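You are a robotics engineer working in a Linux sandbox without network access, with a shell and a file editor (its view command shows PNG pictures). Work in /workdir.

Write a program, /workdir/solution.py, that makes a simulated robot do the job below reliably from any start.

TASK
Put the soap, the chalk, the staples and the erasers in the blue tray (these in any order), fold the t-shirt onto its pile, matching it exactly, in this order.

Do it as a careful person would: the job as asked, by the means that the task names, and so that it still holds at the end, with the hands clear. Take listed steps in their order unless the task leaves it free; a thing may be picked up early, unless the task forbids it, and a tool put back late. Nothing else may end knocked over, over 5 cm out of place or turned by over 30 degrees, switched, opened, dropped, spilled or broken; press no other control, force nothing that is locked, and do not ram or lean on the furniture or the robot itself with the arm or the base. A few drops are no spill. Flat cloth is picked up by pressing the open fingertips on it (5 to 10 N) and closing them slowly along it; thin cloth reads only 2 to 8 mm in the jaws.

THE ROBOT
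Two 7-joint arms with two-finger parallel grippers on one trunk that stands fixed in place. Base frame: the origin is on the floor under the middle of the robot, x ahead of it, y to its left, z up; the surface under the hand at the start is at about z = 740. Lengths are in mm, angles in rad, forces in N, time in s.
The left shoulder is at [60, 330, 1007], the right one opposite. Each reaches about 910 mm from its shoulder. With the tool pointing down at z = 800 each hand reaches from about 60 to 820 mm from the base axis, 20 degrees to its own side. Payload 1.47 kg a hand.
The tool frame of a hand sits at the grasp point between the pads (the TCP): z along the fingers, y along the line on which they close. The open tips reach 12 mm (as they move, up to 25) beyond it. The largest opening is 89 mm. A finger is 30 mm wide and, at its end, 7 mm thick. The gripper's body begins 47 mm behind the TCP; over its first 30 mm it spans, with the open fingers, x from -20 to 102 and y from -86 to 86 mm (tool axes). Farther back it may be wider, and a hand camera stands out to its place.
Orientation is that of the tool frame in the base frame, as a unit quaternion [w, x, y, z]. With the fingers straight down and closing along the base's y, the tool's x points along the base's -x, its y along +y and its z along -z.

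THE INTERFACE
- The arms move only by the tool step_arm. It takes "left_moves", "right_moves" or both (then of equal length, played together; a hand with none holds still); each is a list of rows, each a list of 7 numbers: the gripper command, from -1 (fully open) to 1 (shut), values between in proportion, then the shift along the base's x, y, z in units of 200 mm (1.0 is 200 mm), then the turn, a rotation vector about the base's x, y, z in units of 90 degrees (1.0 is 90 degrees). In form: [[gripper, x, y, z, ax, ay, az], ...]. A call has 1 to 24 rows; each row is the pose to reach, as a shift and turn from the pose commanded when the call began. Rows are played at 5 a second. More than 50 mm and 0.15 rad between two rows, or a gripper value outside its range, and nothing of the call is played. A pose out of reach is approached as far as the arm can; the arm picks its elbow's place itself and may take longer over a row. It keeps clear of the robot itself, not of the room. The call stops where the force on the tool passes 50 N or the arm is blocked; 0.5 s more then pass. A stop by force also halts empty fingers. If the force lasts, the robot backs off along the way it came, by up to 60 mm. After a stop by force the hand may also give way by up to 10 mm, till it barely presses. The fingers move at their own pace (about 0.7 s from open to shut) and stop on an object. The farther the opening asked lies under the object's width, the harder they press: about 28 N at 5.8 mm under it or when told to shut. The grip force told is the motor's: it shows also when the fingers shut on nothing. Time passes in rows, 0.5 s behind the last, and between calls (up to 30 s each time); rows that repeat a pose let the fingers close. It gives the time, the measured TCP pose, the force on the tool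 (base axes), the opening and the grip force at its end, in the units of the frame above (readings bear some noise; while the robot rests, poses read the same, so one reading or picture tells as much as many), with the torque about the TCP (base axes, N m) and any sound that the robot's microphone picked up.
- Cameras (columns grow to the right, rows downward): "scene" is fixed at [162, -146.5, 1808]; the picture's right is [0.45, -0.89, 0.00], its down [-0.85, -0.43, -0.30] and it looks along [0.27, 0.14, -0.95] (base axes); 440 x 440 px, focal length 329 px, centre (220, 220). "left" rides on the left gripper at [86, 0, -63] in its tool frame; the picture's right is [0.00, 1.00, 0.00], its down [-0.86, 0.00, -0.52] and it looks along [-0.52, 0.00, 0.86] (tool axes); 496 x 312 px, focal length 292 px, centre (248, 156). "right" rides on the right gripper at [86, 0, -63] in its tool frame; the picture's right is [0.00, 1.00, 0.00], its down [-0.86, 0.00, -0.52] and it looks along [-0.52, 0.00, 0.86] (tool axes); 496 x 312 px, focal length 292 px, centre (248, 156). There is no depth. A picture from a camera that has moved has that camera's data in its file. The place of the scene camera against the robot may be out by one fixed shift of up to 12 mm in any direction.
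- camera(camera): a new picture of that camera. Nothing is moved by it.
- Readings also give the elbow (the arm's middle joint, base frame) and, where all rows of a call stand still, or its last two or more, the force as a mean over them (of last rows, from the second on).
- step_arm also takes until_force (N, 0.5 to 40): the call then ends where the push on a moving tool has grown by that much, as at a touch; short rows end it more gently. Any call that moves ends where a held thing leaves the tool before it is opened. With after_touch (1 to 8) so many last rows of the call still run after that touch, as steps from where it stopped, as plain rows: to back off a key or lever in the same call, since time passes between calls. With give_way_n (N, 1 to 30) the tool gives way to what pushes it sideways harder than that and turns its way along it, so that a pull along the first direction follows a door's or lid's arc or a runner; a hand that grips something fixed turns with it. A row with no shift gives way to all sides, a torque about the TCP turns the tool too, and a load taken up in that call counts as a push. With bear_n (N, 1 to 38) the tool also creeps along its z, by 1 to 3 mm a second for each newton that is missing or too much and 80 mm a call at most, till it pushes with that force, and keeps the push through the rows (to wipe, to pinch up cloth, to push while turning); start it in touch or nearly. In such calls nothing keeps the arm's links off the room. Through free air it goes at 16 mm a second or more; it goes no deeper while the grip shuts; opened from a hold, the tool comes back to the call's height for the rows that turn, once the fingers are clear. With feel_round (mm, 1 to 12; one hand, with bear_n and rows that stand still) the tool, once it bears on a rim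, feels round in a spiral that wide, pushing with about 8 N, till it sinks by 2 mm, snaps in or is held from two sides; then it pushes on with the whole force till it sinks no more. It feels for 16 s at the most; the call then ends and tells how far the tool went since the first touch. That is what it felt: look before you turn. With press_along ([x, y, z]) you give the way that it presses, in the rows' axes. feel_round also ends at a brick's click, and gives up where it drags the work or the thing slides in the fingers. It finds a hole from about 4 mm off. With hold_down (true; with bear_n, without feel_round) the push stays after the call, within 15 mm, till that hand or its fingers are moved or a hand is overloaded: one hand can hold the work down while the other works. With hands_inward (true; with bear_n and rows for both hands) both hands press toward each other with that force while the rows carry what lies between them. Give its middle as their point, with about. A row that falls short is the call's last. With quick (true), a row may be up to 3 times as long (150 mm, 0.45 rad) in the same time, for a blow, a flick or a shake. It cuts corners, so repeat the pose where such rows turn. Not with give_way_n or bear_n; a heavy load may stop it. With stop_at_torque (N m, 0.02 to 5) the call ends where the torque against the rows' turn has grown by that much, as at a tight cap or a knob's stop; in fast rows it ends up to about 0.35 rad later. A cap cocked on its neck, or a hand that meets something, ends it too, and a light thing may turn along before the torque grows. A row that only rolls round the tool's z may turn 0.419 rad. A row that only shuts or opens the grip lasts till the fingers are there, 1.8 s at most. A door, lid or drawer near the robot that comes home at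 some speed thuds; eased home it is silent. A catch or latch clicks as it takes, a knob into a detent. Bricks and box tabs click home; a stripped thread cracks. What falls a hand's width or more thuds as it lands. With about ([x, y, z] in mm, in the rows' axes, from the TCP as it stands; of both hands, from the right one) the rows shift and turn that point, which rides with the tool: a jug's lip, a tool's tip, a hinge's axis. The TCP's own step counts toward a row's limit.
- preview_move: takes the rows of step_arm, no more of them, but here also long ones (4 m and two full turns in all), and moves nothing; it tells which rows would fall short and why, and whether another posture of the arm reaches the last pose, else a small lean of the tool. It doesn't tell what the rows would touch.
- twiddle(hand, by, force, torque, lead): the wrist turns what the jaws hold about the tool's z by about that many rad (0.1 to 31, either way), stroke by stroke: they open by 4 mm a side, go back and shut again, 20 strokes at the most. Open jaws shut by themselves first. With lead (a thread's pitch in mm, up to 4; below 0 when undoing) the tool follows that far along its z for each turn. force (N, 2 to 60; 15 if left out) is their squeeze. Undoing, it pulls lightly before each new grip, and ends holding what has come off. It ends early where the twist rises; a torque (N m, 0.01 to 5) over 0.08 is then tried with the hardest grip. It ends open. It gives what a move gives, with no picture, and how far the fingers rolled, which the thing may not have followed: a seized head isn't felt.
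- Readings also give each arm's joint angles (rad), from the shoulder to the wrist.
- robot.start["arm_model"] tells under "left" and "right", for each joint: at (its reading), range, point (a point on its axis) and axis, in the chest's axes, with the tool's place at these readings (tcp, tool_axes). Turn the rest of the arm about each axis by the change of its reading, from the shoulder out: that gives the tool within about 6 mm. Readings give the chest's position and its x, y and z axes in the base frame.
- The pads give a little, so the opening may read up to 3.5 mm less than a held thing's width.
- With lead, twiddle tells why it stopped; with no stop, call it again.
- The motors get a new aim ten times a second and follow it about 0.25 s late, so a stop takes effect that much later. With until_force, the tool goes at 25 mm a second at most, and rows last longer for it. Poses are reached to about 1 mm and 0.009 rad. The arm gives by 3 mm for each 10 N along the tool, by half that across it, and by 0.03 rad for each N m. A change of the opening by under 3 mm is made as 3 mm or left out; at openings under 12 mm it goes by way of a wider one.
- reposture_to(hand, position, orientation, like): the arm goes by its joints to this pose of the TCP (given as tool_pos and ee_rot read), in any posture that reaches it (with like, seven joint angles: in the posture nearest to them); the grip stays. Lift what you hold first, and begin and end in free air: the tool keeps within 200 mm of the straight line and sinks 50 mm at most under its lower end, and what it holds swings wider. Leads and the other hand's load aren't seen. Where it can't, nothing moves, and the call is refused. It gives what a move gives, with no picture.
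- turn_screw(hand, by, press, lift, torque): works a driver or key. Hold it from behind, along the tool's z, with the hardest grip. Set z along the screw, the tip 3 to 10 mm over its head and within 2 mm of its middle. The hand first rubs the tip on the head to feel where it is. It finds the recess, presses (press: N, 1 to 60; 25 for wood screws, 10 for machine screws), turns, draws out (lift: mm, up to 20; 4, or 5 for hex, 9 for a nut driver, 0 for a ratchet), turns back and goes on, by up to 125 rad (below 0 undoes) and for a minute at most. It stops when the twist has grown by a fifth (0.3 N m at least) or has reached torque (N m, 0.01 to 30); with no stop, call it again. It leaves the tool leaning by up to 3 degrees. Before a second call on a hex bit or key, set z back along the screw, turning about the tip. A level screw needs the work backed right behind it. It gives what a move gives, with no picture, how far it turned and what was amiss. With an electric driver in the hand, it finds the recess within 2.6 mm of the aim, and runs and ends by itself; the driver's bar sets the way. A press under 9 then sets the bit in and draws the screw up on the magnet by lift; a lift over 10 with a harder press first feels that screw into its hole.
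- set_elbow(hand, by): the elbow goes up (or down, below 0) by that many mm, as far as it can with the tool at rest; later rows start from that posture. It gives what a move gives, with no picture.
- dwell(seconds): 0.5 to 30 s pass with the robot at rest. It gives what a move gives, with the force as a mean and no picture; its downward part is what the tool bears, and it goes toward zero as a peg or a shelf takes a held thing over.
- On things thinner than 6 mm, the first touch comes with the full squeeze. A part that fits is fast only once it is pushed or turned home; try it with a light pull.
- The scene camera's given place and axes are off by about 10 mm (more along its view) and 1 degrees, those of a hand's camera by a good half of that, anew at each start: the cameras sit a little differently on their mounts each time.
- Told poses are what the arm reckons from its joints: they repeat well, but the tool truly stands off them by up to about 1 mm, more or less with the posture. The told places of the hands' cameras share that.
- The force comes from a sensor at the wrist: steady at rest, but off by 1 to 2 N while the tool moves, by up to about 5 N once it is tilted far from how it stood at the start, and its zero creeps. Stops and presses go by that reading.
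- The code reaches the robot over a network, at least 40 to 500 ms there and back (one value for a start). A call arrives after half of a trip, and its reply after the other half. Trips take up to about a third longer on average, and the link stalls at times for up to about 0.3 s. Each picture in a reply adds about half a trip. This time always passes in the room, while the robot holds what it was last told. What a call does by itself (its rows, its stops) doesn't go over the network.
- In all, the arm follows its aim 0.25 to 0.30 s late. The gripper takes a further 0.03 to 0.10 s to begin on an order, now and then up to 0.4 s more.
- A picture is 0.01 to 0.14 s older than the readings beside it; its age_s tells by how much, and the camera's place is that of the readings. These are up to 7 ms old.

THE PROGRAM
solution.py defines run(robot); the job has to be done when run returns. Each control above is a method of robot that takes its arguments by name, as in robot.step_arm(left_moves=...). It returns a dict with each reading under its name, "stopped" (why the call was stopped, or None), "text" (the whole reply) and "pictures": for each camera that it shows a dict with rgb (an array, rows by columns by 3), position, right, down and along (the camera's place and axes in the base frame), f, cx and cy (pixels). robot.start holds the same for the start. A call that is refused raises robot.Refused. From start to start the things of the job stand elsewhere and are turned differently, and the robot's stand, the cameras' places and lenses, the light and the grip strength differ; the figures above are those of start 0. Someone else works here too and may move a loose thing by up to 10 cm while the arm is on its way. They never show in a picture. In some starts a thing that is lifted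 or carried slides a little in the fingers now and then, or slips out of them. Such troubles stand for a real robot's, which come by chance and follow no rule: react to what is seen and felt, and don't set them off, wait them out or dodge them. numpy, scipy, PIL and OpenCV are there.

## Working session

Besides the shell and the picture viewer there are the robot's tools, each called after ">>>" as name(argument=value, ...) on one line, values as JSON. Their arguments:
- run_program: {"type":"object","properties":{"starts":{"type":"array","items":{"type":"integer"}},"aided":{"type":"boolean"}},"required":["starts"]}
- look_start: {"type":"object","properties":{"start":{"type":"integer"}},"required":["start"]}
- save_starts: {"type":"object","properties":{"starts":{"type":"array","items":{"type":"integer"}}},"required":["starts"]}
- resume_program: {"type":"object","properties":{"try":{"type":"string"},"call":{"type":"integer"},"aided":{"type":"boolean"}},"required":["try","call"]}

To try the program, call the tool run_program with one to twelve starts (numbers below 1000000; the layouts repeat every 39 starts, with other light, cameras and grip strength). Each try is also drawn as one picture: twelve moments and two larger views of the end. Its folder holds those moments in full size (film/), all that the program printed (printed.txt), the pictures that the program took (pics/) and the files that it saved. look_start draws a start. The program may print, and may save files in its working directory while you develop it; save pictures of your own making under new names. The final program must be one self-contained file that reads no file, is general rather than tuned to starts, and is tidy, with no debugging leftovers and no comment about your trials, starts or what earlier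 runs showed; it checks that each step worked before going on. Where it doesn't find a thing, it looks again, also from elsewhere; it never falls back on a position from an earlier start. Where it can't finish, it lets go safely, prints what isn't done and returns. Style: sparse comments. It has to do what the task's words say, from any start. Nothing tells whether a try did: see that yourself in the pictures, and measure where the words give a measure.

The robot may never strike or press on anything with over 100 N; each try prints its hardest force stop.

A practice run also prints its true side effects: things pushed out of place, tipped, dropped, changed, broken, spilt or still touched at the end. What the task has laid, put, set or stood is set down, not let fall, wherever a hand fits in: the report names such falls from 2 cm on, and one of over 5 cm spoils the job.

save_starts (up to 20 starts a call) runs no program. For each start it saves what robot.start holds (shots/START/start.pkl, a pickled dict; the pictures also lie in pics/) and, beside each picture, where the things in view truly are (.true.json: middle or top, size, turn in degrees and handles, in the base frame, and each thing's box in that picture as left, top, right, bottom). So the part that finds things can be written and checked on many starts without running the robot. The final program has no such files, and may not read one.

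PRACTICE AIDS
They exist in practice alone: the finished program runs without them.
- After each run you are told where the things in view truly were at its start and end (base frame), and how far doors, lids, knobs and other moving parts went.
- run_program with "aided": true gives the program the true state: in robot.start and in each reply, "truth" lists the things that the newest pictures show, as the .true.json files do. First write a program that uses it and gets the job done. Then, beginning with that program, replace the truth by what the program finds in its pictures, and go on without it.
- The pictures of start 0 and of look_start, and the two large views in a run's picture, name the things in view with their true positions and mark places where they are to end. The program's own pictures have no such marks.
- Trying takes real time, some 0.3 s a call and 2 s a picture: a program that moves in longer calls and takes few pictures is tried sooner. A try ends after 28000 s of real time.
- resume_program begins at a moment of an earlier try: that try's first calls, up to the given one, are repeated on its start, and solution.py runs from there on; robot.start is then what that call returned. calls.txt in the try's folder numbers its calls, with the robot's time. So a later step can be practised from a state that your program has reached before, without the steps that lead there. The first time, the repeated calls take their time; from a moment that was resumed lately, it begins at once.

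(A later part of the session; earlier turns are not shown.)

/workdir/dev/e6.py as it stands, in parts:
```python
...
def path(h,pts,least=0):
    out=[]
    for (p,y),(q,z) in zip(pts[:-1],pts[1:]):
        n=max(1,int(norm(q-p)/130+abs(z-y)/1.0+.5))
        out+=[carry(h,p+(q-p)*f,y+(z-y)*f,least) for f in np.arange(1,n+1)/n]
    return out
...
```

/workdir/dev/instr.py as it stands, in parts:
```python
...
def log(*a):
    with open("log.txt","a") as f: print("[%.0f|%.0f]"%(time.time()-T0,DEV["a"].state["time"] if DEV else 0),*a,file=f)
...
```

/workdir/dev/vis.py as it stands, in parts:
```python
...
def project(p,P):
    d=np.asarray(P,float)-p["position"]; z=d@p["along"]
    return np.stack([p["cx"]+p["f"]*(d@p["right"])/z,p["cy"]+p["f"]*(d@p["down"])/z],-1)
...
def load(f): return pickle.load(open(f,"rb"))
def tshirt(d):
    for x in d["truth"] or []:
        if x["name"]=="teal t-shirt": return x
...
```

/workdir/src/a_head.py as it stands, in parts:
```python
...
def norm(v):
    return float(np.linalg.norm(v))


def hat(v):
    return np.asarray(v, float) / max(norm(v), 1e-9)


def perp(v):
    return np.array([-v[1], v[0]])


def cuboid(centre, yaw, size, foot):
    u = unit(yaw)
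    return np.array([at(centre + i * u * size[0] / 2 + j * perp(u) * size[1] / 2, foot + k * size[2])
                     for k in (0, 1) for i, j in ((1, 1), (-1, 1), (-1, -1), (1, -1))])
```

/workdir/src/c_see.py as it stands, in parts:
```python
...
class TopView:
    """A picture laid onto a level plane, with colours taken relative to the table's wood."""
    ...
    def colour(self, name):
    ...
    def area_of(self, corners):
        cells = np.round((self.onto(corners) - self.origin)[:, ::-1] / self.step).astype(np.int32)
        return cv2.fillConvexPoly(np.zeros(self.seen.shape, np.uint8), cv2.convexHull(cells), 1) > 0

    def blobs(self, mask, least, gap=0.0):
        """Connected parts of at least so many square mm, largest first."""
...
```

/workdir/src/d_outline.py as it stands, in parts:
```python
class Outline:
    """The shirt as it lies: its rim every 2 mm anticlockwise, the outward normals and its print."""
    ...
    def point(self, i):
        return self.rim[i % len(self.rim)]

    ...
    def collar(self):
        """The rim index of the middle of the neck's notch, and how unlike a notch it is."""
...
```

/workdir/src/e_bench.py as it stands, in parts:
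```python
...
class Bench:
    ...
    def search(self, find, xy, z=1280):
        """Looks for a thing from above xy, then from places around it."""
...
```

View /workdir/v/a.png

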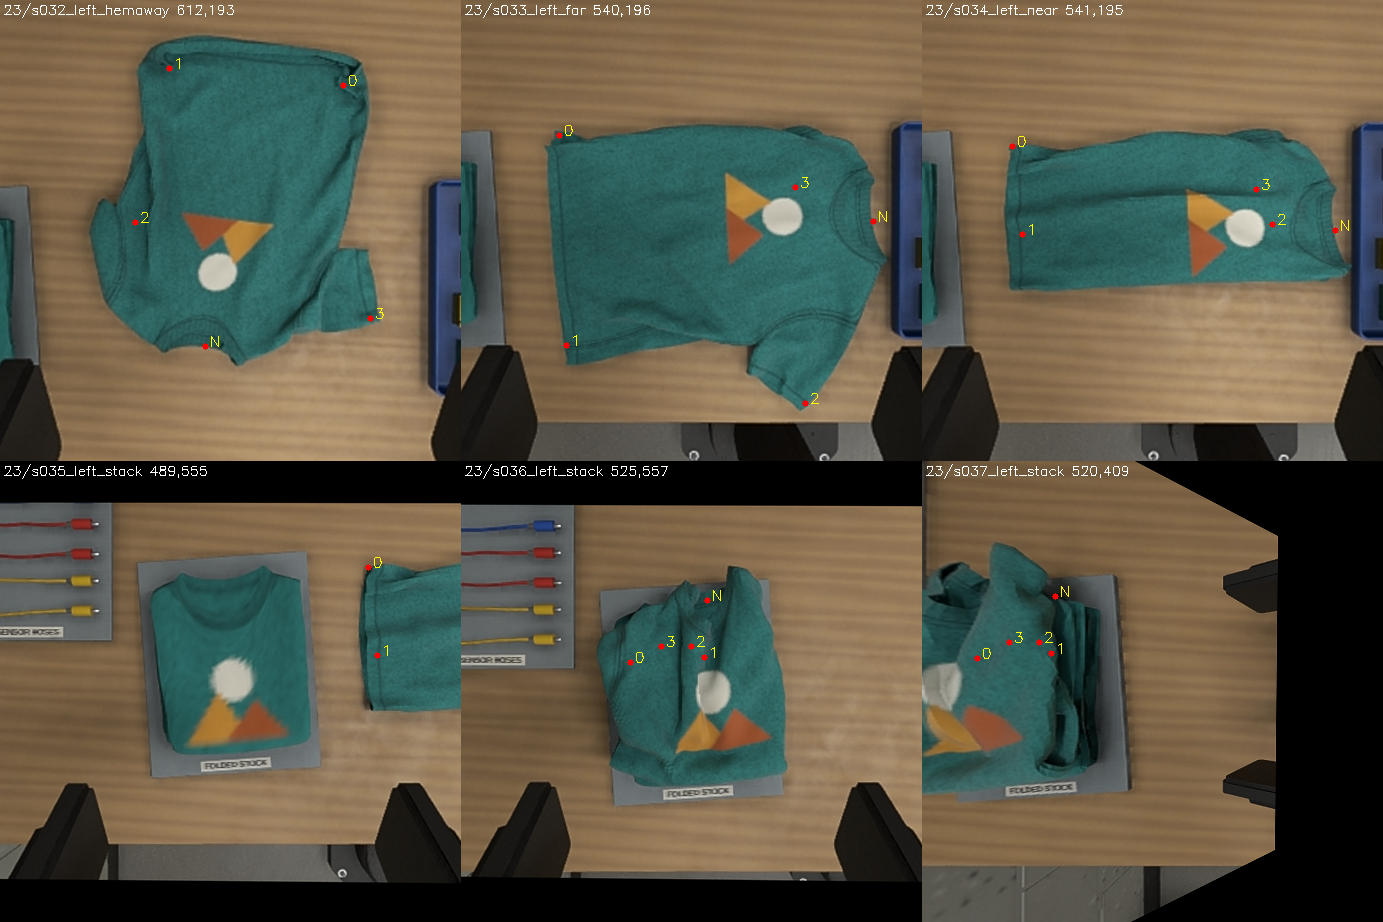

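View /workdir/v/b.png

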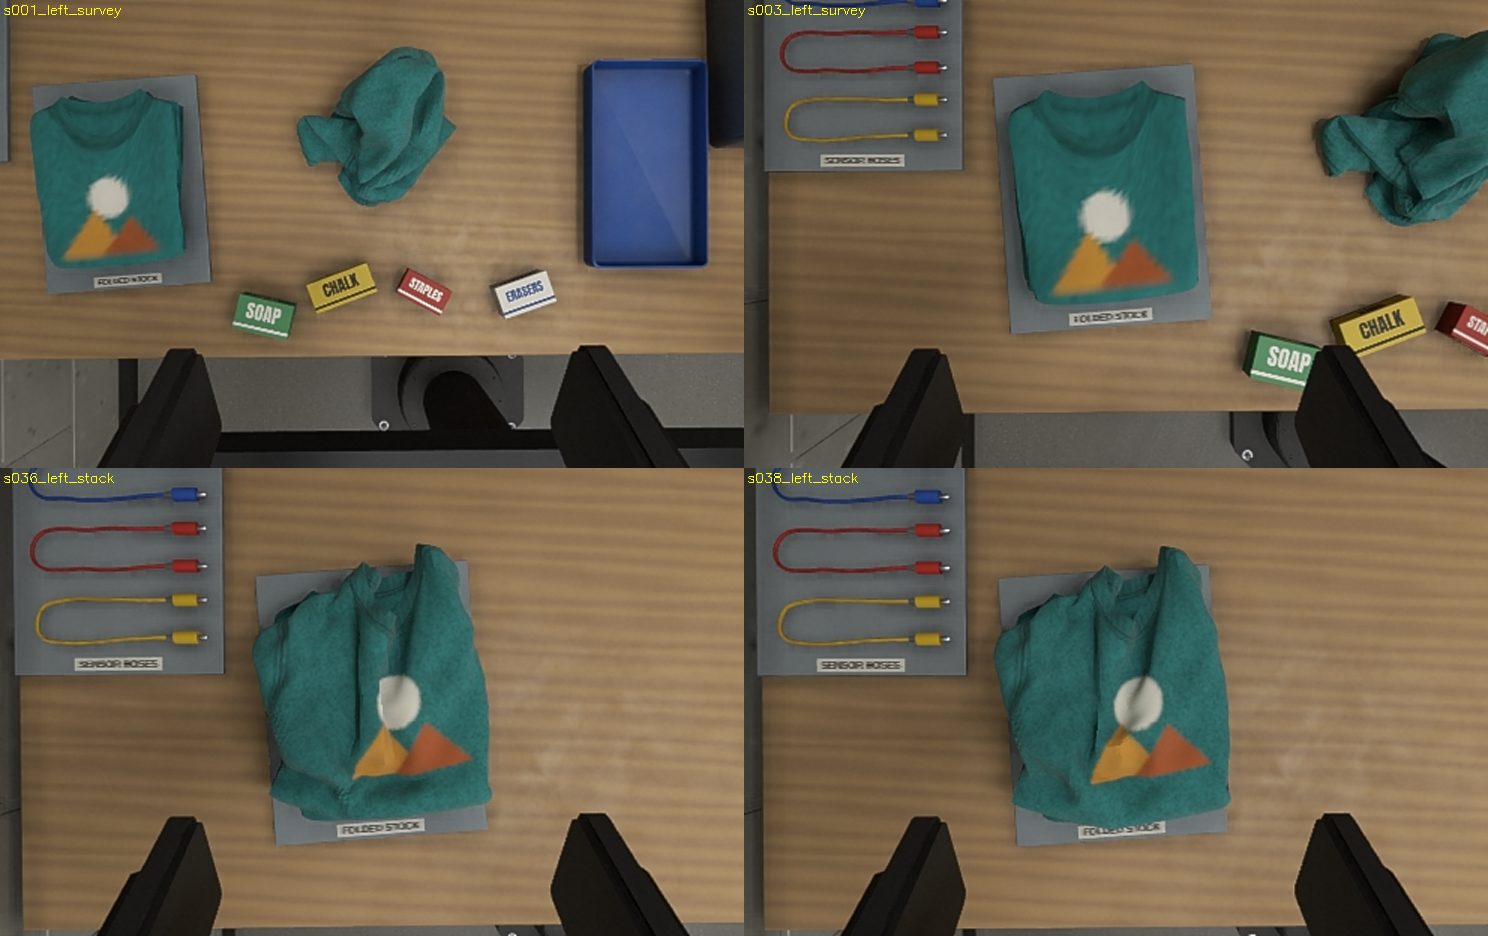

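```bash
cd /workdir; python3 - <<'E'
import glob,re,collections
S=collections.defaultdict(list)
for f in glob.glob('runs/010_*/log.txt'):
    last=[]
    for l in open(f):
        if ' bear ' in l: last+=[float(x) for x in re.findall(r' o(-?[\d.]+)',l)]
        m=re.search(r'\] (\w+) ->',l)
        if m: S[m[1]]+=last; last=[]
for k,v in S.items():
    if v: print(k,len(v),sorted(v))
E
ls runs/009_start0 runs/009_start1 | head -70; python3 - <<'E'
import pickle
d=pickle.load(open('/workdir/runs/010_start23/s038_left_stack.pkl','rb'))
for x in d['truth']: print(x)
E
```

```text
long 66 [0.4, 1.6, 1.9, 2.2, 2.2, 2.3, 2.4, 2.4, 2.4, 2.7, 2.7, 2.7, 2.7, 2.7, 2.7, 2.7, 2.9, 2.9, 2.9, 2.9, 2.9, 3.0, 3.0, 3.1, 3.1, 3.1, 3.2, 3.2, 3.2, 3.3, 3.3, 3.5, 3.6, 3.6, 3.6, 3.6, 3.6, 3.6, 3.6, 3.6, 3.6, 3.7, 3.8, 3.9, 3.9, 4.0, 4.0, 4.0, 4.0, 4.1, 4.1, 4.1, 4.1, 4.1, 4.1, 4.3, 4.4, 4.4, 4.4, 4.4, 4.5, 4.8, 5.2, 5.3, 6.0, 6.0]
diag 76 [1.6, 1.9, 2.0, 2.0, 2.1, 2.2, 2.3, 2.3, 2.3, 2.3, 2.3, 2.4, 2.4, 2.4, 2.4, 2.4, 2.6, 2.7, 2.7, 2.7, 2.7, 2.7, 2.9, 2.9, 2.9, 2.9, 3.0, 3.1, 3.1, 3.1, 3.1, 3.2, 3.2, 3.2, 3.2, 3.2, 3.2, 3.2, 3.2, 3.3, 3.3, 3.5, 3.5, 3.5, 3.5, 3.6, 3.6, 3.6, 3.6, 3.6, 3.6, 3.6, 3.6, 3.7, 3.7, 3.7, 3.9, 3.9, 3.9, 3.9, 4.0, 4.0, 4.0, 4.0, 4.1, 4.1, 4.1, 4.1, 4.1, 4.1, 4.4, 4.4, 4.4, 4.4, 6.0, 6.7]
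shoulders 68 [0.0, 0.0, 0.0, 0.0, 1.6, 1.6, 1.9, 1.9, 1.9, 1.9, 1.9, 1.9, 1.9, 1.9, 1.9, 2.0, 2.0, 2.1, 2.1, 2.1, 2.1, 2.2, 2.3, 2.3, 2.3, 2.3, 2.3, 2.3, 2.3, 2.3, 2.3, 2.4, 2.4, 2.4, 2.4, 2.4, 2.4, 2.4, 2.4, 2.4, 2.4, 2.4, 2.4, 2.4, 2.4, 2.4, 2.4, 2.4, 2.4, 2.4, 2.6, 2.6, 2.6, 2.7, 2.7, 2.8, 2.9, 2.9, 3.2, 3.2, 3.2, 3.3, 3.3, 3.5, 3.6, 4.1, 5.7, 7.6]
hemaway 20 [1.9, 1.9, 2.0, 2.0, 2.2, 2.4, 2.4, 2.4, 2.4, 2.4, 2.7, 2.9, 3.2, 3.2, 3.3, 3.5, 3.5, 3.6, 4.1, 4.4]
far 14 [0.8, 1.9, 1.9, 2.3, 2.4, 2.7, 3.2, 3.2, 3.2, 3.6, 4.0, 4.4, 4.9, 6.7]
near 12 [0.0, 0.0, 0.0, 2.7, 3.2, 3.3, 3.5, 3.6, 4.1, 4.1, 4.3, 6.4]
stack 3 [0.0, 6.9, 7.6]
runs/009_start0:
calls.txt
film
film.png
log.txt
pics
printed.txt
s001_left_cal0.pkl
s002_left_cal1.pkl
s003_left_cal2.pkl
s004_left_soap.pkl
s005_right_erasers.pkl
s006_right_staples.pkl
s007_right_chalk.pkl
s008_left_heap.pkl
s009_left_long.pkl
s010_left_long.pkl
s011_left_diag.pkl
s012_left_shoulders.pkl
s013_left_sleeve.pkl
s014_left_side.pkl
s015_left_sleeve.pkl
s016_left_side.pkl
s017_left_packet.pkl
s018_right_carry.pkl
s019_right_carry.pkl
s020_left_end.pkl
s021_left_endside.pkl
solution.py

runs/009_start1:
calls.txt
film
film.png
log.txt
pics
printed.txt
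s001_left_cal0.pkl
s002_left_cal1.pkl
s003_left_cal2.pkl
s004_left_soap.pkl
s005_right_erasers.pkl
s006_right_staples.pkl
s007_right_chalk.pkl
s008_left_heap.pkl
s009_left_long.pkl
s010_left_long.pkl
s011_left_long.pkl
s012_left_diag.pkl
s013_left_shoulders.pkl
s014_left_sleeve.pkl
s015_left_side.pkl
s016_left_sleeve.pkl
s017_left_side.pkl
solution.py
{'name': 'soap', 'centre': [449.0, -135.0, 758.0], 'size': [72.0, 46.0, 28.0], 'yaw': -91.0, 'tilt': 0, 'foot_top_z': [744.0, 772.0]}
{'name': 'soft tray', 'top': [541.0, -138.0, 744.0], 'size': [144.0, 264.0], 'yaw': -90.0}
{'name': 'chalk', 'centre': [512.0, -137.0, 756.0], 'size': [84.0, 40.0, 24.0], 'yaw': -91.0, 'tilt': 0, 'foot_top_z': [744.0, 768.0]}
{'name': 'staples', 'centre': [569.0, -137.0, 757.0], 'size': [64.0, 36.0, 26.0], 'yaw': -90.0, 'tilt': 0, 'foot_top_z': [744.0, 770.0]}
{'name': 'erasers', 'centre': [628.0, -138.0, 759.0], 'size': [70.0, 42.0, 30.0], 'yaw': -90.0, 'tilt': 0, 'foot_top_z': [744.0, 774.0]}
{'name': 'teal t-shirt', 'centre': [525.0, 547.0, 805.0], 'corners': [[438.0, 649.0, 801.0], [434.0, 453.0, 799.0], [663.0, 492.0, 809.0], [585.0, 661.0, 795.0]], 'top_z': 834.0, 'own_corners': [[564.0, 637.0, 796.0], [571.0, 541.0, 798.0], [585.0, 557.0, 790.0], [584.0, 596.0, 798.0]], 'lies_open': 0.29, 'neck': [645.0, 536.0, 791.0]}
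{'name': 'folded teal t-shirt', 'centre': [527.0, 552.0, 779.0], 'size': [189.0, 229.0, 21.0], 'yaw': -85.0, 'tilt': 0, 'foot_top_z': [769.0, 790.0]}
{'name': 'folded teal t-shirt', 'centre': [539.0, 559.0, 758.0], 'size': [189.0, 229.0, 21.0], 'yaw': -88.0, 'tilt': 0, 'foot_top_z': [746.0, 770.0]}
{'name': 'pile board', 'centre': [526.0, 557.0, 744.0], 'size': [220.0, 280.0, 8.0], 'yaw': -86.0, 'tilt': 0, 'foot_top_z': [740.0, 748.0]}
{'name': 'blue tray', 'centre': [541.0, -138.0, 755.0], 'size': [150.0, 270.0, 30.0], 'yaw': -90.0, 'tilt': 0, 'foot_top_z': [740.0, 770.0]}
{'name': 'yellow hose plug', 'centre': [594.0, 742.0, 754.0], 'size': [13.0, 13.0, 42.0], 'yaw': -179.0, 'tilt': 90, 'foot_top_z': [748.0, 761.0]}
{'name': 'soft goods tote', 'centre': [719.0, -339.0, 785.0], 'size': [215.0, 300.0, 90.0], 'yaw': -89.0, 'tilt': 0, 'foot_top_z': [740.0, 830.0]}
{'name': 'yellow hose plug', 'centre': [632.0, 742.0, 754.0], 'size': [13.0, 13.0, 42.0], 'yaw': -178.0, 'tilt': 90, 'foot_top_z': [748.0, 761.0]}
{'name': 'red hose plug', 'centre': [666.0, 742.0, 754.0], 'size': [13.0, 13.0, 42.0], 'yaw': 0.0, 'tilt': 90, 'foot_top_z': [748.0, 761.0]}
{'name': 'red hose plug', 'centre': [704.0, 742.0, 754.0], 'size': [13.0, 13.0, 42.0], 'yaw': -180.0, 'tilt': 90, 'foot_top_z': [748.0, 761.0]}
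```

```bash
cd /workdir; python3 dev/vis.py v/a.png 1.6 4 $(ls runs/009_*/*_shoulders.pkl | head -12); python3 dev/vis.py v/b.png 1.6 4 $(ls runs/010_*/*_diag.pkl | head -16)
```

```text
(no output)
```

View /workdir/v/a.png

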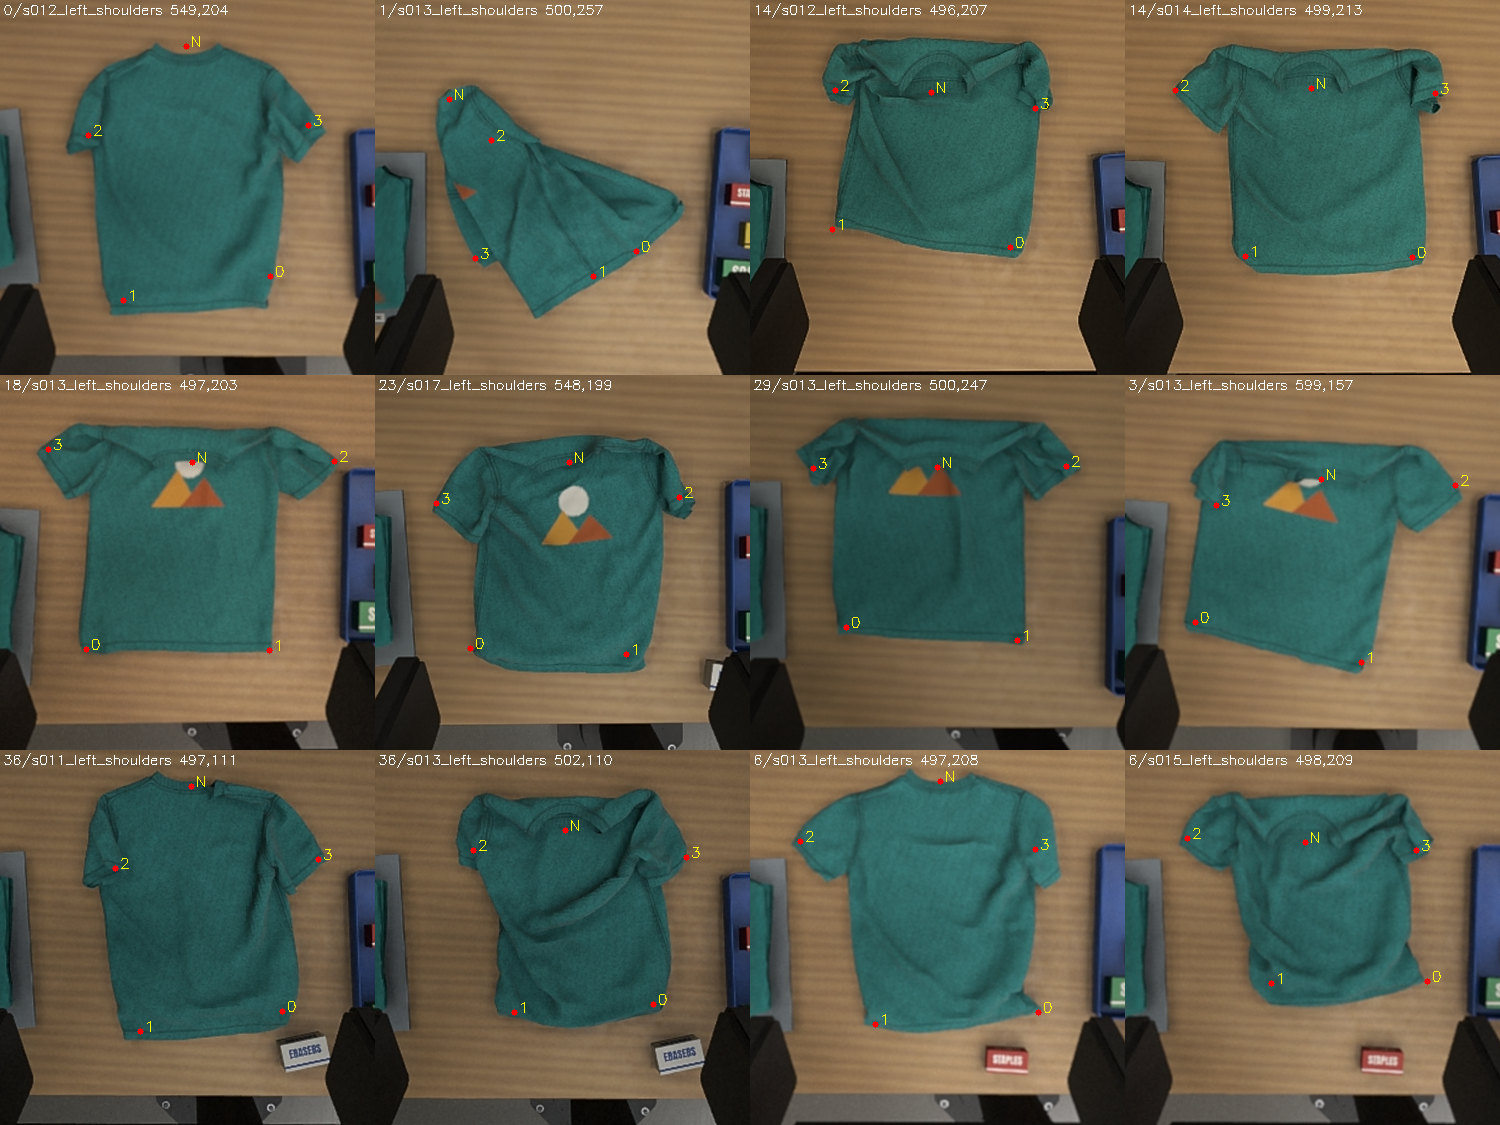

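View /workdir/v/b.png

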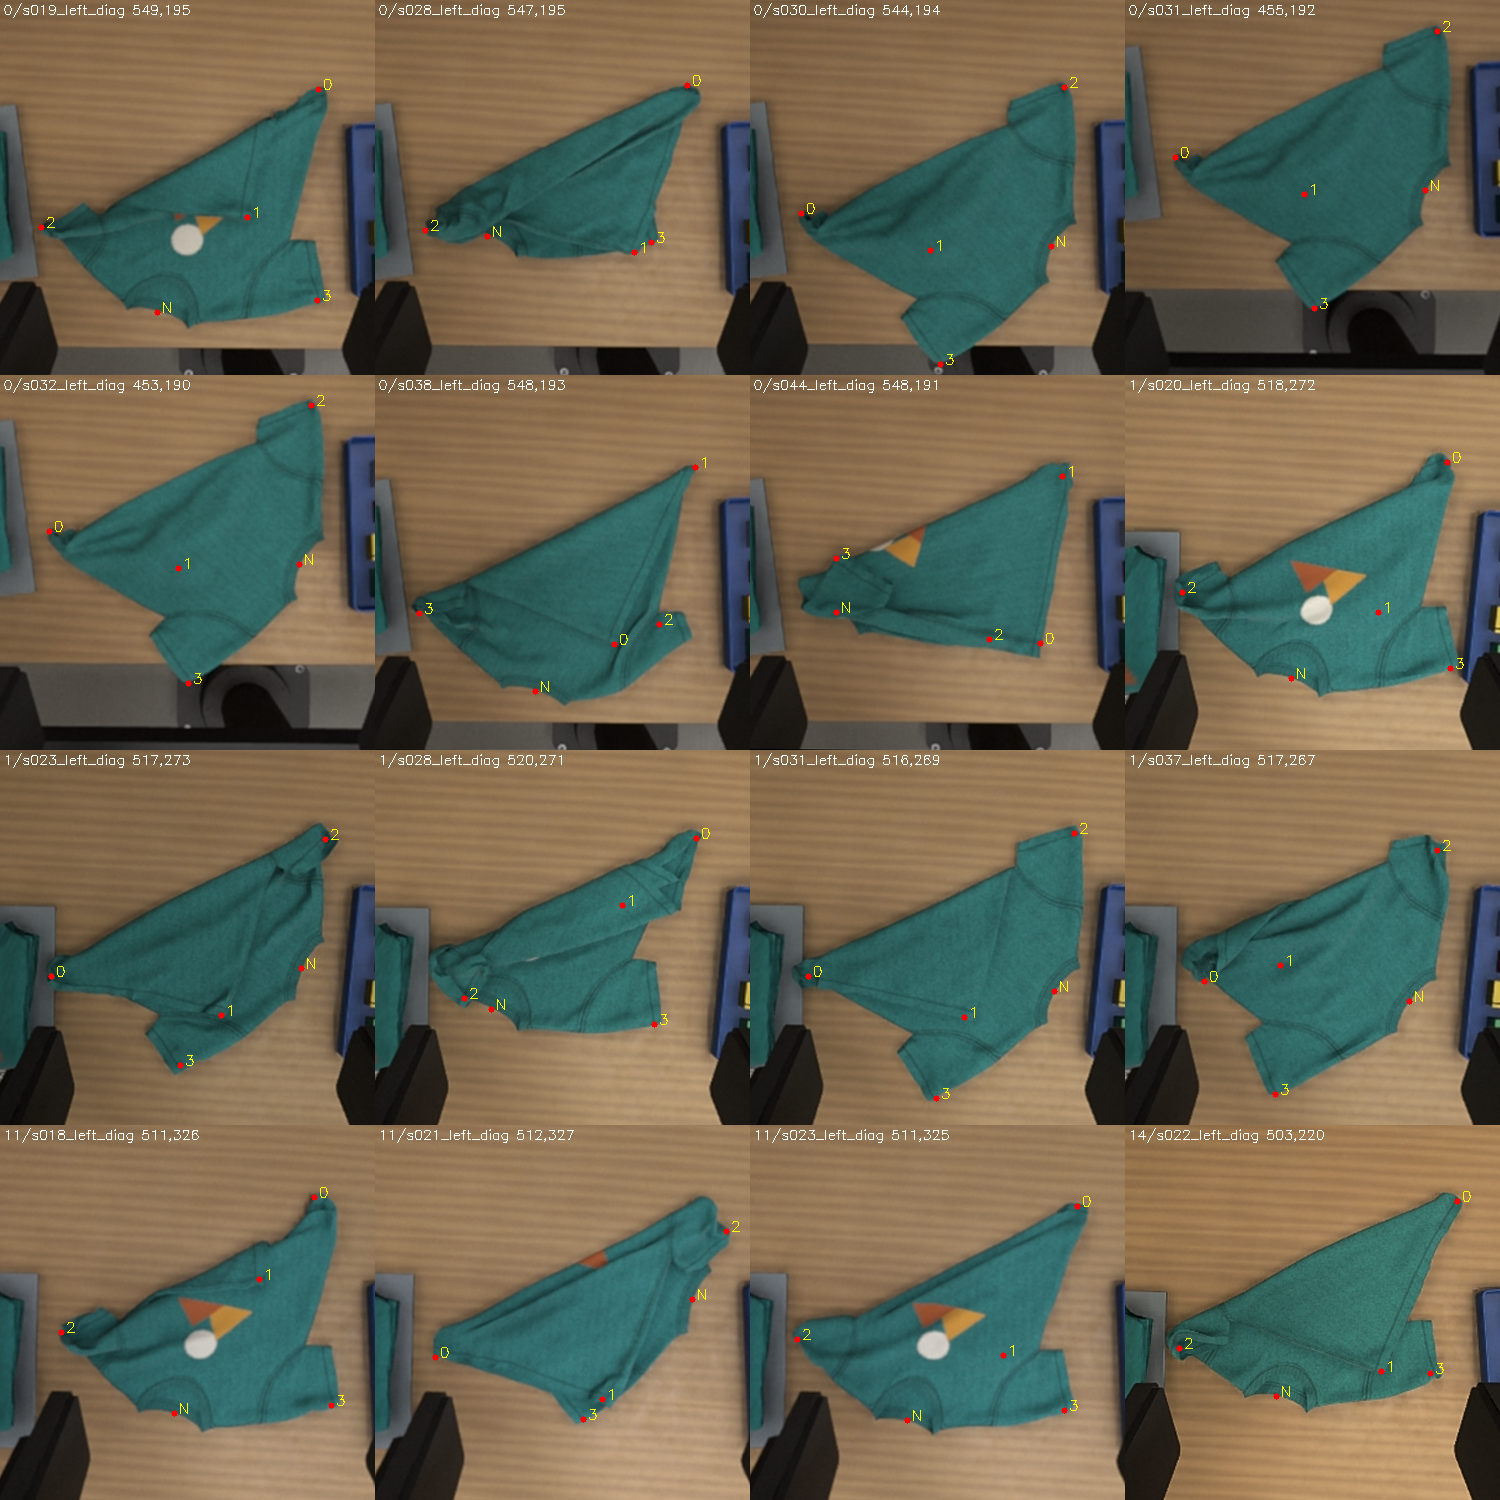

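```bash
cd /workdir; cat src/[a-e]_*.py > /tmp/core.py; cat > dev/t7.py <<'E'
import sys,glob,pickle; sys.path.insert(0,'/tmp'); sys.path.insert(0,'dev')
from core import *
from vis import tshirt
out=[]
for f in sorted(glob.glob('runs/0[01][089]_*/s*_left_*.pkl')):
    if not any(t in f for t in('diag','shoulders','hemaway','hemto','long')): continue
    d=pickle.load(open(f,'rb')); S=tshirt(d); p=d['pic']
    if not S: continue
    view=TopView(p,S['centre'],340)
    teal=view.colour('teal')|view.colour('orange')
    P=[x for x in d['truth'] if x['name']=='pile board']
    if P: teal&=~view.area_of(cuboid(np.array(P[0]['centre'][:2]),0,(270,225,42),748))
    b=view.blobs(teal,9000,gap=6)
    if not b: continue
    sh=Outline(view,ndi.binary_fill_holes(b[0])); i,u=sh.collar()
    if u>1.7 or sh.area<55000: continue
    ok=norm(sh.rim[i]-S['neck'][:2])<35
    a,c=sh.point(i-26),sh.point(i+26); left=hat(c-a)
    up=(np.array(S['own_corners'][3][:2])-S['own_corners'][2][:2])@left>0
    out.append(dict(f=f,pic=p,neck=sh.rim[i],left=left,ok=ok,up=up,u=u,sun=bool(sh.mark),orange=sh.face_up))
pickle.dump(out,open('v/collars.pk','wb'))
print(len(out),sum(o['ok'] for o in out),sum(o['up'] for o in out))
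ims={True:[],False:[]}
for o in out:
    if not o['ok']: continue
    A,B=np.meshgrid(np.arange(-70,70,1.),np.arange(-20,70,1.)); 
    P=o['neck']+A[...,None]*o['left']+B[...,None]*perp(o['left'])
    uv=project(o['pic'],np.dstack([P,np.full(A.shape,745)])).astype(np.float32)-.5
    ims[bool(o['up'])].append(cv2.remap(o['pic']['rgb'],uv,None,cv2.INTER_CUBIC)[:,:,::-1])
rows=[]
for k in(True,False):
    L=ims[k][:50]; L+=[np.zeros_like(L[0])]*(-len(L)%10); rows+=[np.hstack(L[i:i+10]) for i in range(0,len(L),10)]
cv2.imwrite('v/a.png',np.clip(np.vstack(rows)*1.5,0,255))
E
python3 dev/t7.py; python3 - <<'E'
import json,glob
for s in range(0,39,1):
    T={}
    for f in glob.glob(f'/workdir/shots/{s}/**/*.true.json',recursive=True):
        j=json.load(open(f)); j=j if isinstance(j,list) else j.get('things',j)
        for x in j: T[x['name']]=x
    g=lambda n:(T[n].get('centre',[0,0])[:2],T[n].get('yaw')) if n in T else None
    if s==0: print(list(T)); print([T[n] for n in T if 'board' in n])
    print(s,g('pile board'),[g(n) for n in T if 'board' in n and n!='pile board'],g('blue tray'))
E
```

```text
131 128 59
['soap', 'soft tray', 'chalk', 'staples', 'erasers', 'teal t-shirt', 'blue tray']
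[]
0 None [] ([518.0, -132.0], -88.0)
1 None [] ([458.0, -50.0], -95.0)
2 None [] ([606.0, -154.0], -95.0)
3 None [] ([574.0, -169.0], -94.0)
4 None [] ([589.0, -235.0], -87.0)
5 ([577.0, 579.0], -90.0) [] ([540.0, -131.0], -92.0)
6 None [] ([504.0, -118.0], -92.0)
7 None [] ([515.0, -185.0], -90.0)
8 None [] ([572.0, -182.0], -93.0)
9 None [] ([470.0, -38.0], -90.0)
10 None [] ([505.0, -74.0], -94.0)
11 ([435.0, 679.0], -91.0) [] ([434.0, -36.0], -87.0)
12 None [] ([433.0, -172.0], -91.0)
13 None [] ([478.0, -30.0], -91.0)
14 None [] ([409.0, -121.0], -86.0)
15 None [] ([418.0, -173.0], -87.0)
16 None [] ([592.0, -127.0], -91.0)
17 None [] ([605.0, -220.0], -94.0)
18 ([451.0, 551.0], -94.0) [] ([502.0, -120.0], -92.0)
19 None [] ([532.0, -84.0], -86.0)
20 None [] ([557.0, -105.0], -87.0)
21 None [] ([525.0, -87.0], -88.0)
22 None [] ([565.0, -187.0], -90.0)
23 None [] ([544.0, -138.0], -90.0)
24 None [] ([550.0, -126.0], -85.0)
25 None [] ([464.0, -172.0], -87.0)
26 None [] ([481.0, -84.0], -91.0)
27 None [] ([605.0, -182.0], -91.0)
28 None [] ([559.0, -78.0], -93.0)
29 None [] ([434.0, -86.0], -91.0)
30 None [] ([533.0, -178.0], -96.0)
31 None [] ([541.0, -140.0], -90.0)
32 None [] ([548.0, -182.0], -87.0)
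33 None [] ([518.0, -131.0], -91.0)
34 None [] ([542.0, -138.0], -89.0)
35 None [] ([592.0, -222.0], -91.0)
36 None [] ([468.0, -225.0], -88.0)
37 None [] ([417.0, -222.0], -88.0)
38 None [] ([543.0, -75.0], -91.0)[ WARN:0@10.067] global loadsave.cpp:1063 imwrite_ Unsupported depth image for selected encoder is fallbacked to CV_8U.
```

View /workdir/v/a.png

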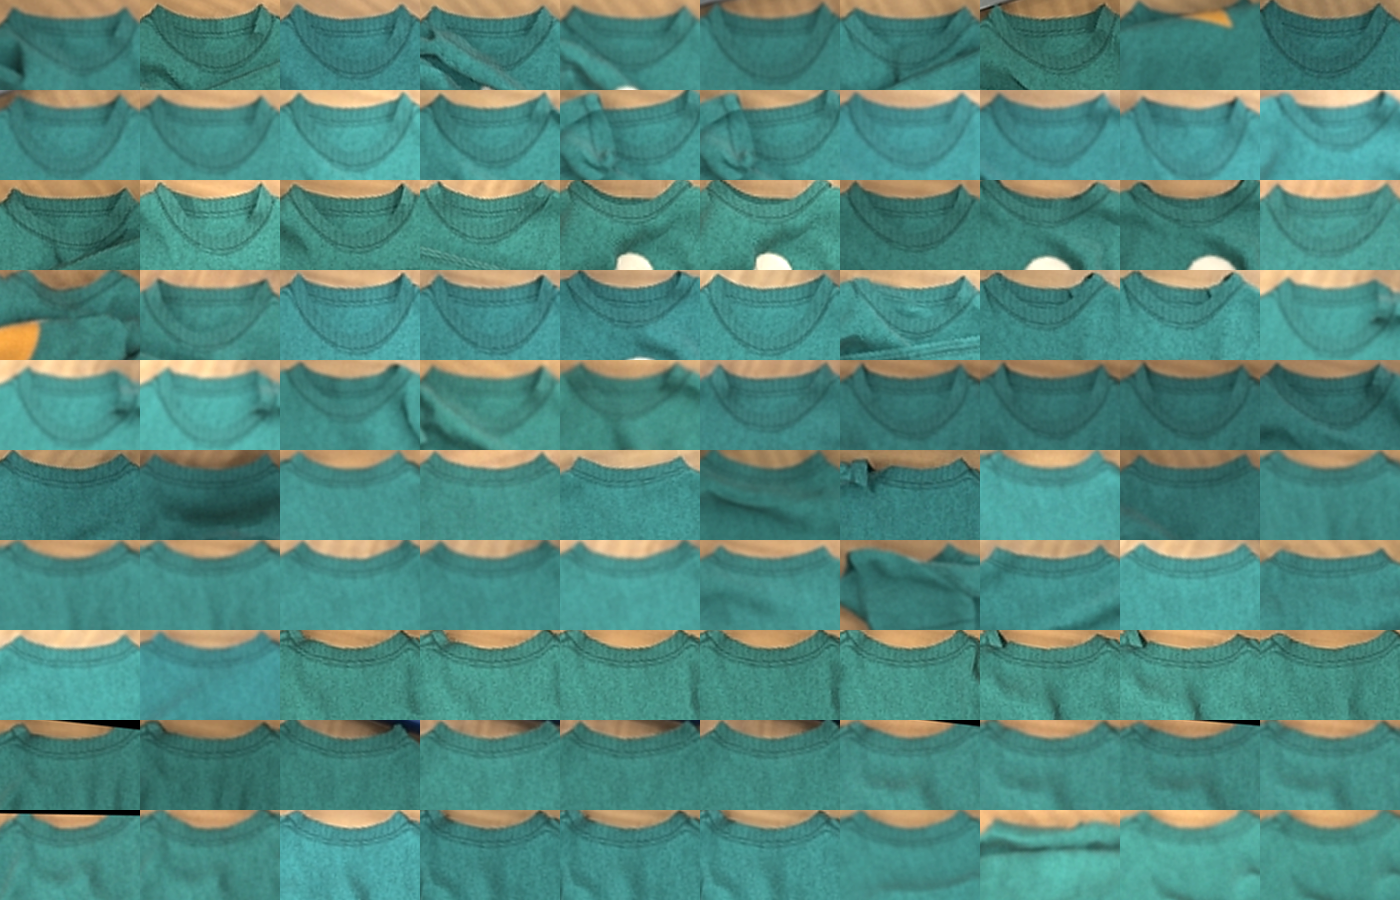

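```bash
cd /workdir; cat > dev/t8.py <<'E'
import sys,glob,pickle; sys.path.insert(0,'/tmp')
from core import *
C=[o for o in pickle.load(open('v/collars.pk','rb')) if o['ok']]
def seam(picture,neck,left):
    view=TopView(picture,neck,90,step=1.0)
    t=np.linspace(-1,1,21)
    best=0
    for depth in range(30,59,2):
      for shift in (-8,-4,0,4,8):
        for sag in (14,20,26):
            xy=neck+np.outer(36*t+shift,left)+np.outer(depth-sag*t**2,perp(left))
            l=[ndi.map_coordinates(view.light,(xy+k*perp(left)-view.origin).T,order=1) for k in(-6,0,6)]
            best=max(best,np.percentile(np.minimum(l[0],l[2])-l[1],25))
    return best
R=[(seam(o['pic'],o['neck'],o['left']),o['up'],o['sun'],o['orange'],o['f'][5:-4]) for o in C]
for r in sorted(R): print("%.3f"%r[0],int(r[1]),int(r[2]),int(r[3]),r[4] if (r[0]>0.025)!=r[1] else '',end=' | ')
E
python3 dev/t8.py; echo; python3 - <<'E'
import pickle,glob
for f in sorted(glob.glob('/workdir/runs/010_*/s003*.pkl')):
    d=pickle.load(open(f,'rb')); T={x['name']:x for x in d['truth']}
    b=T['pile board']['centre']
    print(f[18:26],b,T['pile board']['yaw'],[(n,[round(x['centre'][0]-b[0]),round(x['centre'][1]-b[1])],x['size'],x['yaw']) for n,x in T.items() if 'centre' in x and x['centre'][1]>b[1]+100 and 'plug' not in n and 'size' in x and x['size'][0]>100], [(round(x['centre'][0]-b[0]),round(x['centre'][1]-b[1]),x['yaw']) for x in d['truth'] if 'folded' in x['name']])
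E
```

```text
0.000 0 0 0  | 0.000 0 0 0  | 0.000 0 0 0  | 0.000 0 0 0  | 0.000 0 0 0  | 0.000 0 0 0  | 0.000 0 0 0  | 0.000 0 0 0  | 0.000 0 0 0  | 0.000 0 0 0  | 0.000 0 0 0  | 0.000 0 0 0  | 0.000 0 0 0  | 0.000 0 0 0  | 0.000 0 0 0  | 0.000 0 0 0  | 0.000 0 0 0  | 0.000 0 0 0  | 0.000 0 0 0  | 0.000 0 0 0  | 0.000 0 0 0  | 0.000 0 0 0  | 0.000 0 0 0  | 0.000 0 0 0  | 0.000 0 0 0  | 0.000 0 0 0  | 0.000 0 0 0  | 0.000 0 0 0  | 0.000 0 0 0  | 0.000 0 0 0  | 0.000 0 0 0  | 0.000 0 0 0  | 0.000 0 0 0  | 0.000 0 0 0  | 0.000 0 0 0  | 0.000 0 0 0  | 0.000 0 0 0  | 0.000 0 0 0  | 0.000 0 0 0  | 0.000 0 0 0  | 0.000 0 0 0  | 0.000 0 0 0  | 0.000 0 0 0  | 0.000 0 0 0  | 0.000 0 0 0  | 0.000 0 0 0  | 0.000 0 0 0  | 0.000 0 0 0  | 0.000 0 0 0  | 0.000 0 0 0  | 0.000 0 0 0  | 0.000 0 0 0  | 0.000 0 0 0  | 0.000 0 0 0  | 0.000 0 0 0  | 0.000 0 0 0  | 0.000 0 0 0  | 0.000 0 0 0  | 0.000 0 0 0  | 0.000 0 0 0  | 0.000 0 0 0  | 0.000 0 0 0  | 0.000 0 0 0  | 0.000 0 0 0  | 0.000 0 0 0  | 0.000 0 0 0  | 0.000 0 0 0  | 0.000 0 0 1  | 0.000 1 0 0 008_start23/s003_left_diag | 0.000 1 0 0 009_start29/s011_left_long | 0.000 1 0 0 010_start14/s021_left_long | 0.000 1 0 0 010_start3/s020_left_diag | 0.000 1 0 0 010_start3/s021_left_diag | 0.000 1 0 0 010_start3/s022_left_diag | 0.000 1 0 0 010_start9/s019_left_diag | 0.000 1 0 1 010_start18/s028_left_long | 0.000 1 1 1 008_start0/s003_left_diag | 0.000 1 1 1 010_start11/s023_left_diag | 0.000 1 1 1 010_start14/s041_left_hemaway | 0.000 1 1 1 010_start14/s042_left_hemaway | 0.000 1 1 1 010_start17/s023_left_hemaway | 0.000 1 1 1 010_start17/s024_left_hemaway | 0.000 1 1 1 010_start7/s042_left_hemaway | 0.000 1 1 1 010_start7/s043_left_hemaway | 0.000 1 1 1 010_start7/s046_left_hemaway | 0.000 1 1 1 010_start7/s047_left_hemaway | 0.000 1 1 1 010_start9/s033_left_diag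 | 0.000 1 1 1 009_start6/s012_left_diag | 0.002 0 0 0  | 0.007 1 0 0 010_start18/s030_left_diag | 0.009 1 0 0 010_start37/s023_left_diag | 0.011 1 1 1 010_start7/s039_left_diag | 0.014 0 0 0  | 0.024 1 0 0 010_start1/s028_left_diag | 0.027 1 1 1  | 0.030 1 1 1  | 0.030 1 1 1  | 0.031 1 0 0  | 0.031 1 0 0  | 0.032 1 1 1  | 0.033 1 1 1  | 0.033 1 1 1  | 0.035 1 0 0  | 0.036 1 1 1  | 0.036 1 1 1  | 0.036 1 1 1  | 0.038 1 0 0  | 0.038 1 1 1  | 0.039 1 0 0  | 0.039 1 1 1  | 0.039 1 1 1  | 0.040 1 1 1  | 0.040 1 1 1  | 0.041 1 0 0  | 0.046 1 0 0  | 0.048 1 1 1  | 0.049 1 0 0  | 0.050 1 1 1  | 0.050 1 1 1  | 0.051 1 0 0  | 0.051 1 1 1  | 0.053 1 1 1  | 0.053 1 1 1  | 0.053 1 1 1  | 0.058 1 1 1  | 0.060 1 1 1  | 0.060 1 0 0  | 0.062 1 1 1  | 
start0/s [531.0, 565.0, 744.0] -82.0 [] [(3, -4, -81.0), (14, 7, -84.0)]
start1/s [427.0, 597.0, 744.0] -91.0 [] [(2, -5, -89.0), (13, -2, -92.0)]
start11/ [435.0, 679.0, 744.0] -91.0 [] [(2, -5, -90.0), (12, -1, -92.0)]
start14/ [400.0, 569.0, 744.0] -92.0 [] [(3, -5, -90.0), (13, -2, -93.0)]
start17/ [576.0, 461.0, 744.0] -92.0 [] [(3, -5, -91.0), (13, -3, -94.0)]
start18/ [451.0, 551.0, 744.0] -94.0 [] [(2, -4, -92.0), (12, -4, -95.0)]
start19/ [572.0, 614.0, 744.0] -86.0 [] [(3, -4, -85.0), (15, 3, -88.0)]
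start23/ [526.0, 557.0, 744.0] -86.0 [] [(3, -5, -85.0), (15, 3, -87.0)]
start3/s [562.0, 506.0, 744.0] -93.0 [] [(3, -4, -92.0), (13, -4, -95.0)]
start37/ [409.0, 465.0, 744.0] -96.0 [] [(2, -5, -95.0), (12, -6, -98.0)]
start7/s [532.0, 521.0, 744.0] -94.0 [] [(3, -4, -93.0), (13, -5, -96.0)]
start9/s [470.0, 674.0, 744.0] -88.0 [] [(3, -4, -86.0), (15, 2, -89.0)]
```

```bash
cd /workdir; cat > dev/t8.py <<'E'
import sys,glob,pickle; sys.path.insert(0,'/tmp')
from core import *
C=[o for o in pickle.load(open('v/collars.pk','rb')) if o['ok']]
def seam(picture,neck,left,K,PC):
    view=TopView(picture,neck,100,step=1.0)
    t=np.linspace(-1,1,21)
    depth,sag,skew=np.mgrid[26:63:1.5,6:27:2,-10:11:2].reshape(3,-1,1)
    def light(k):
        xy=neck+32*t[:,None]*left+(depth-sag*t**2+skew*t+k)[...,None]*perp(left)
        return ndi.map_coordinates(view.light,(xy-view.origin).T,order=1)
    return np.percentile((light(-K)+light(K))/2-light(0),PC,axis=0).max()
for K,PC in((5,15),(5,30),(7,20),(4,20)):
    R=[(seam(o['pic'],o['neck'],o['left'],K,PC),o['up'],o['sun'],o['orange'],o['f'][5:-4]) for o in C]
    print(K,PC,'neg',[round(float(x),3) for x in sorted(r[0] for r in R if not r[1])[-8:]],'pos',[(round(float(r[0]),3),int(r[2])) for r in sorted(r for r in R if r[1])[:14]])
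E
python3 dev/t8.py
```

```text
5 15 neg [0.014, 0.014, 0.014, 0.03, 0.038, 0.04, 0.045, 0.055] pos [(0.003, 1), (0.004, 0), (0.011, 1), (0.016, 0), (0.016, 1), (0.016, 0), (0.017, 1), (0.021, 1), (0.022, 1), (0.026, 0), (0.029, 1), (0.031, 1), (0.032, 1), (0.036, 1)]
5 30 neg [0.02, 0.02, 0.021, 0.058, 0.064, 0.065, 0.066, 0.083] pos [(0.01, 0), (0.012, 1), (0.025, 1), (0.026, 1), (0.031, 1), (0.034, 0), (0.039, 1), (0.04, 0), (0.04, 1), (0.04, 0), (0.041, 1), (0.042, 1), (0.045, 1), (0.046, 0)]
7 20 neg [0.02, 0.023, 0.023, 0.085, 0.088, 0.088, 0.091, 0.107] pos [(0.009, 0), (0.019, 1), (0.024, 1), (0.027, 1), (0.028, 1), (0.041, 1), (0.046, 0), (0.047, 0), (0.049, 1), (0.05, 1), (0.05, 0), (0.055, 0), (0.058, 1), (0.058, 1)]
4 20 neg [0.011, 0.011, 0.012, 0.033, 0.033, 0.035, 0.039, 0.039] pos [(0.003, 1), (0.004, 0), (0.013, 1), (0.013, 1), (0.015, 1), (0.017, 1), (0.021, 1), (0.025, 1), (0.026, 1), (0.027, 0), (0.028, 1), (0.029, 0), (0.03, 0), (0.03, 0)]
```

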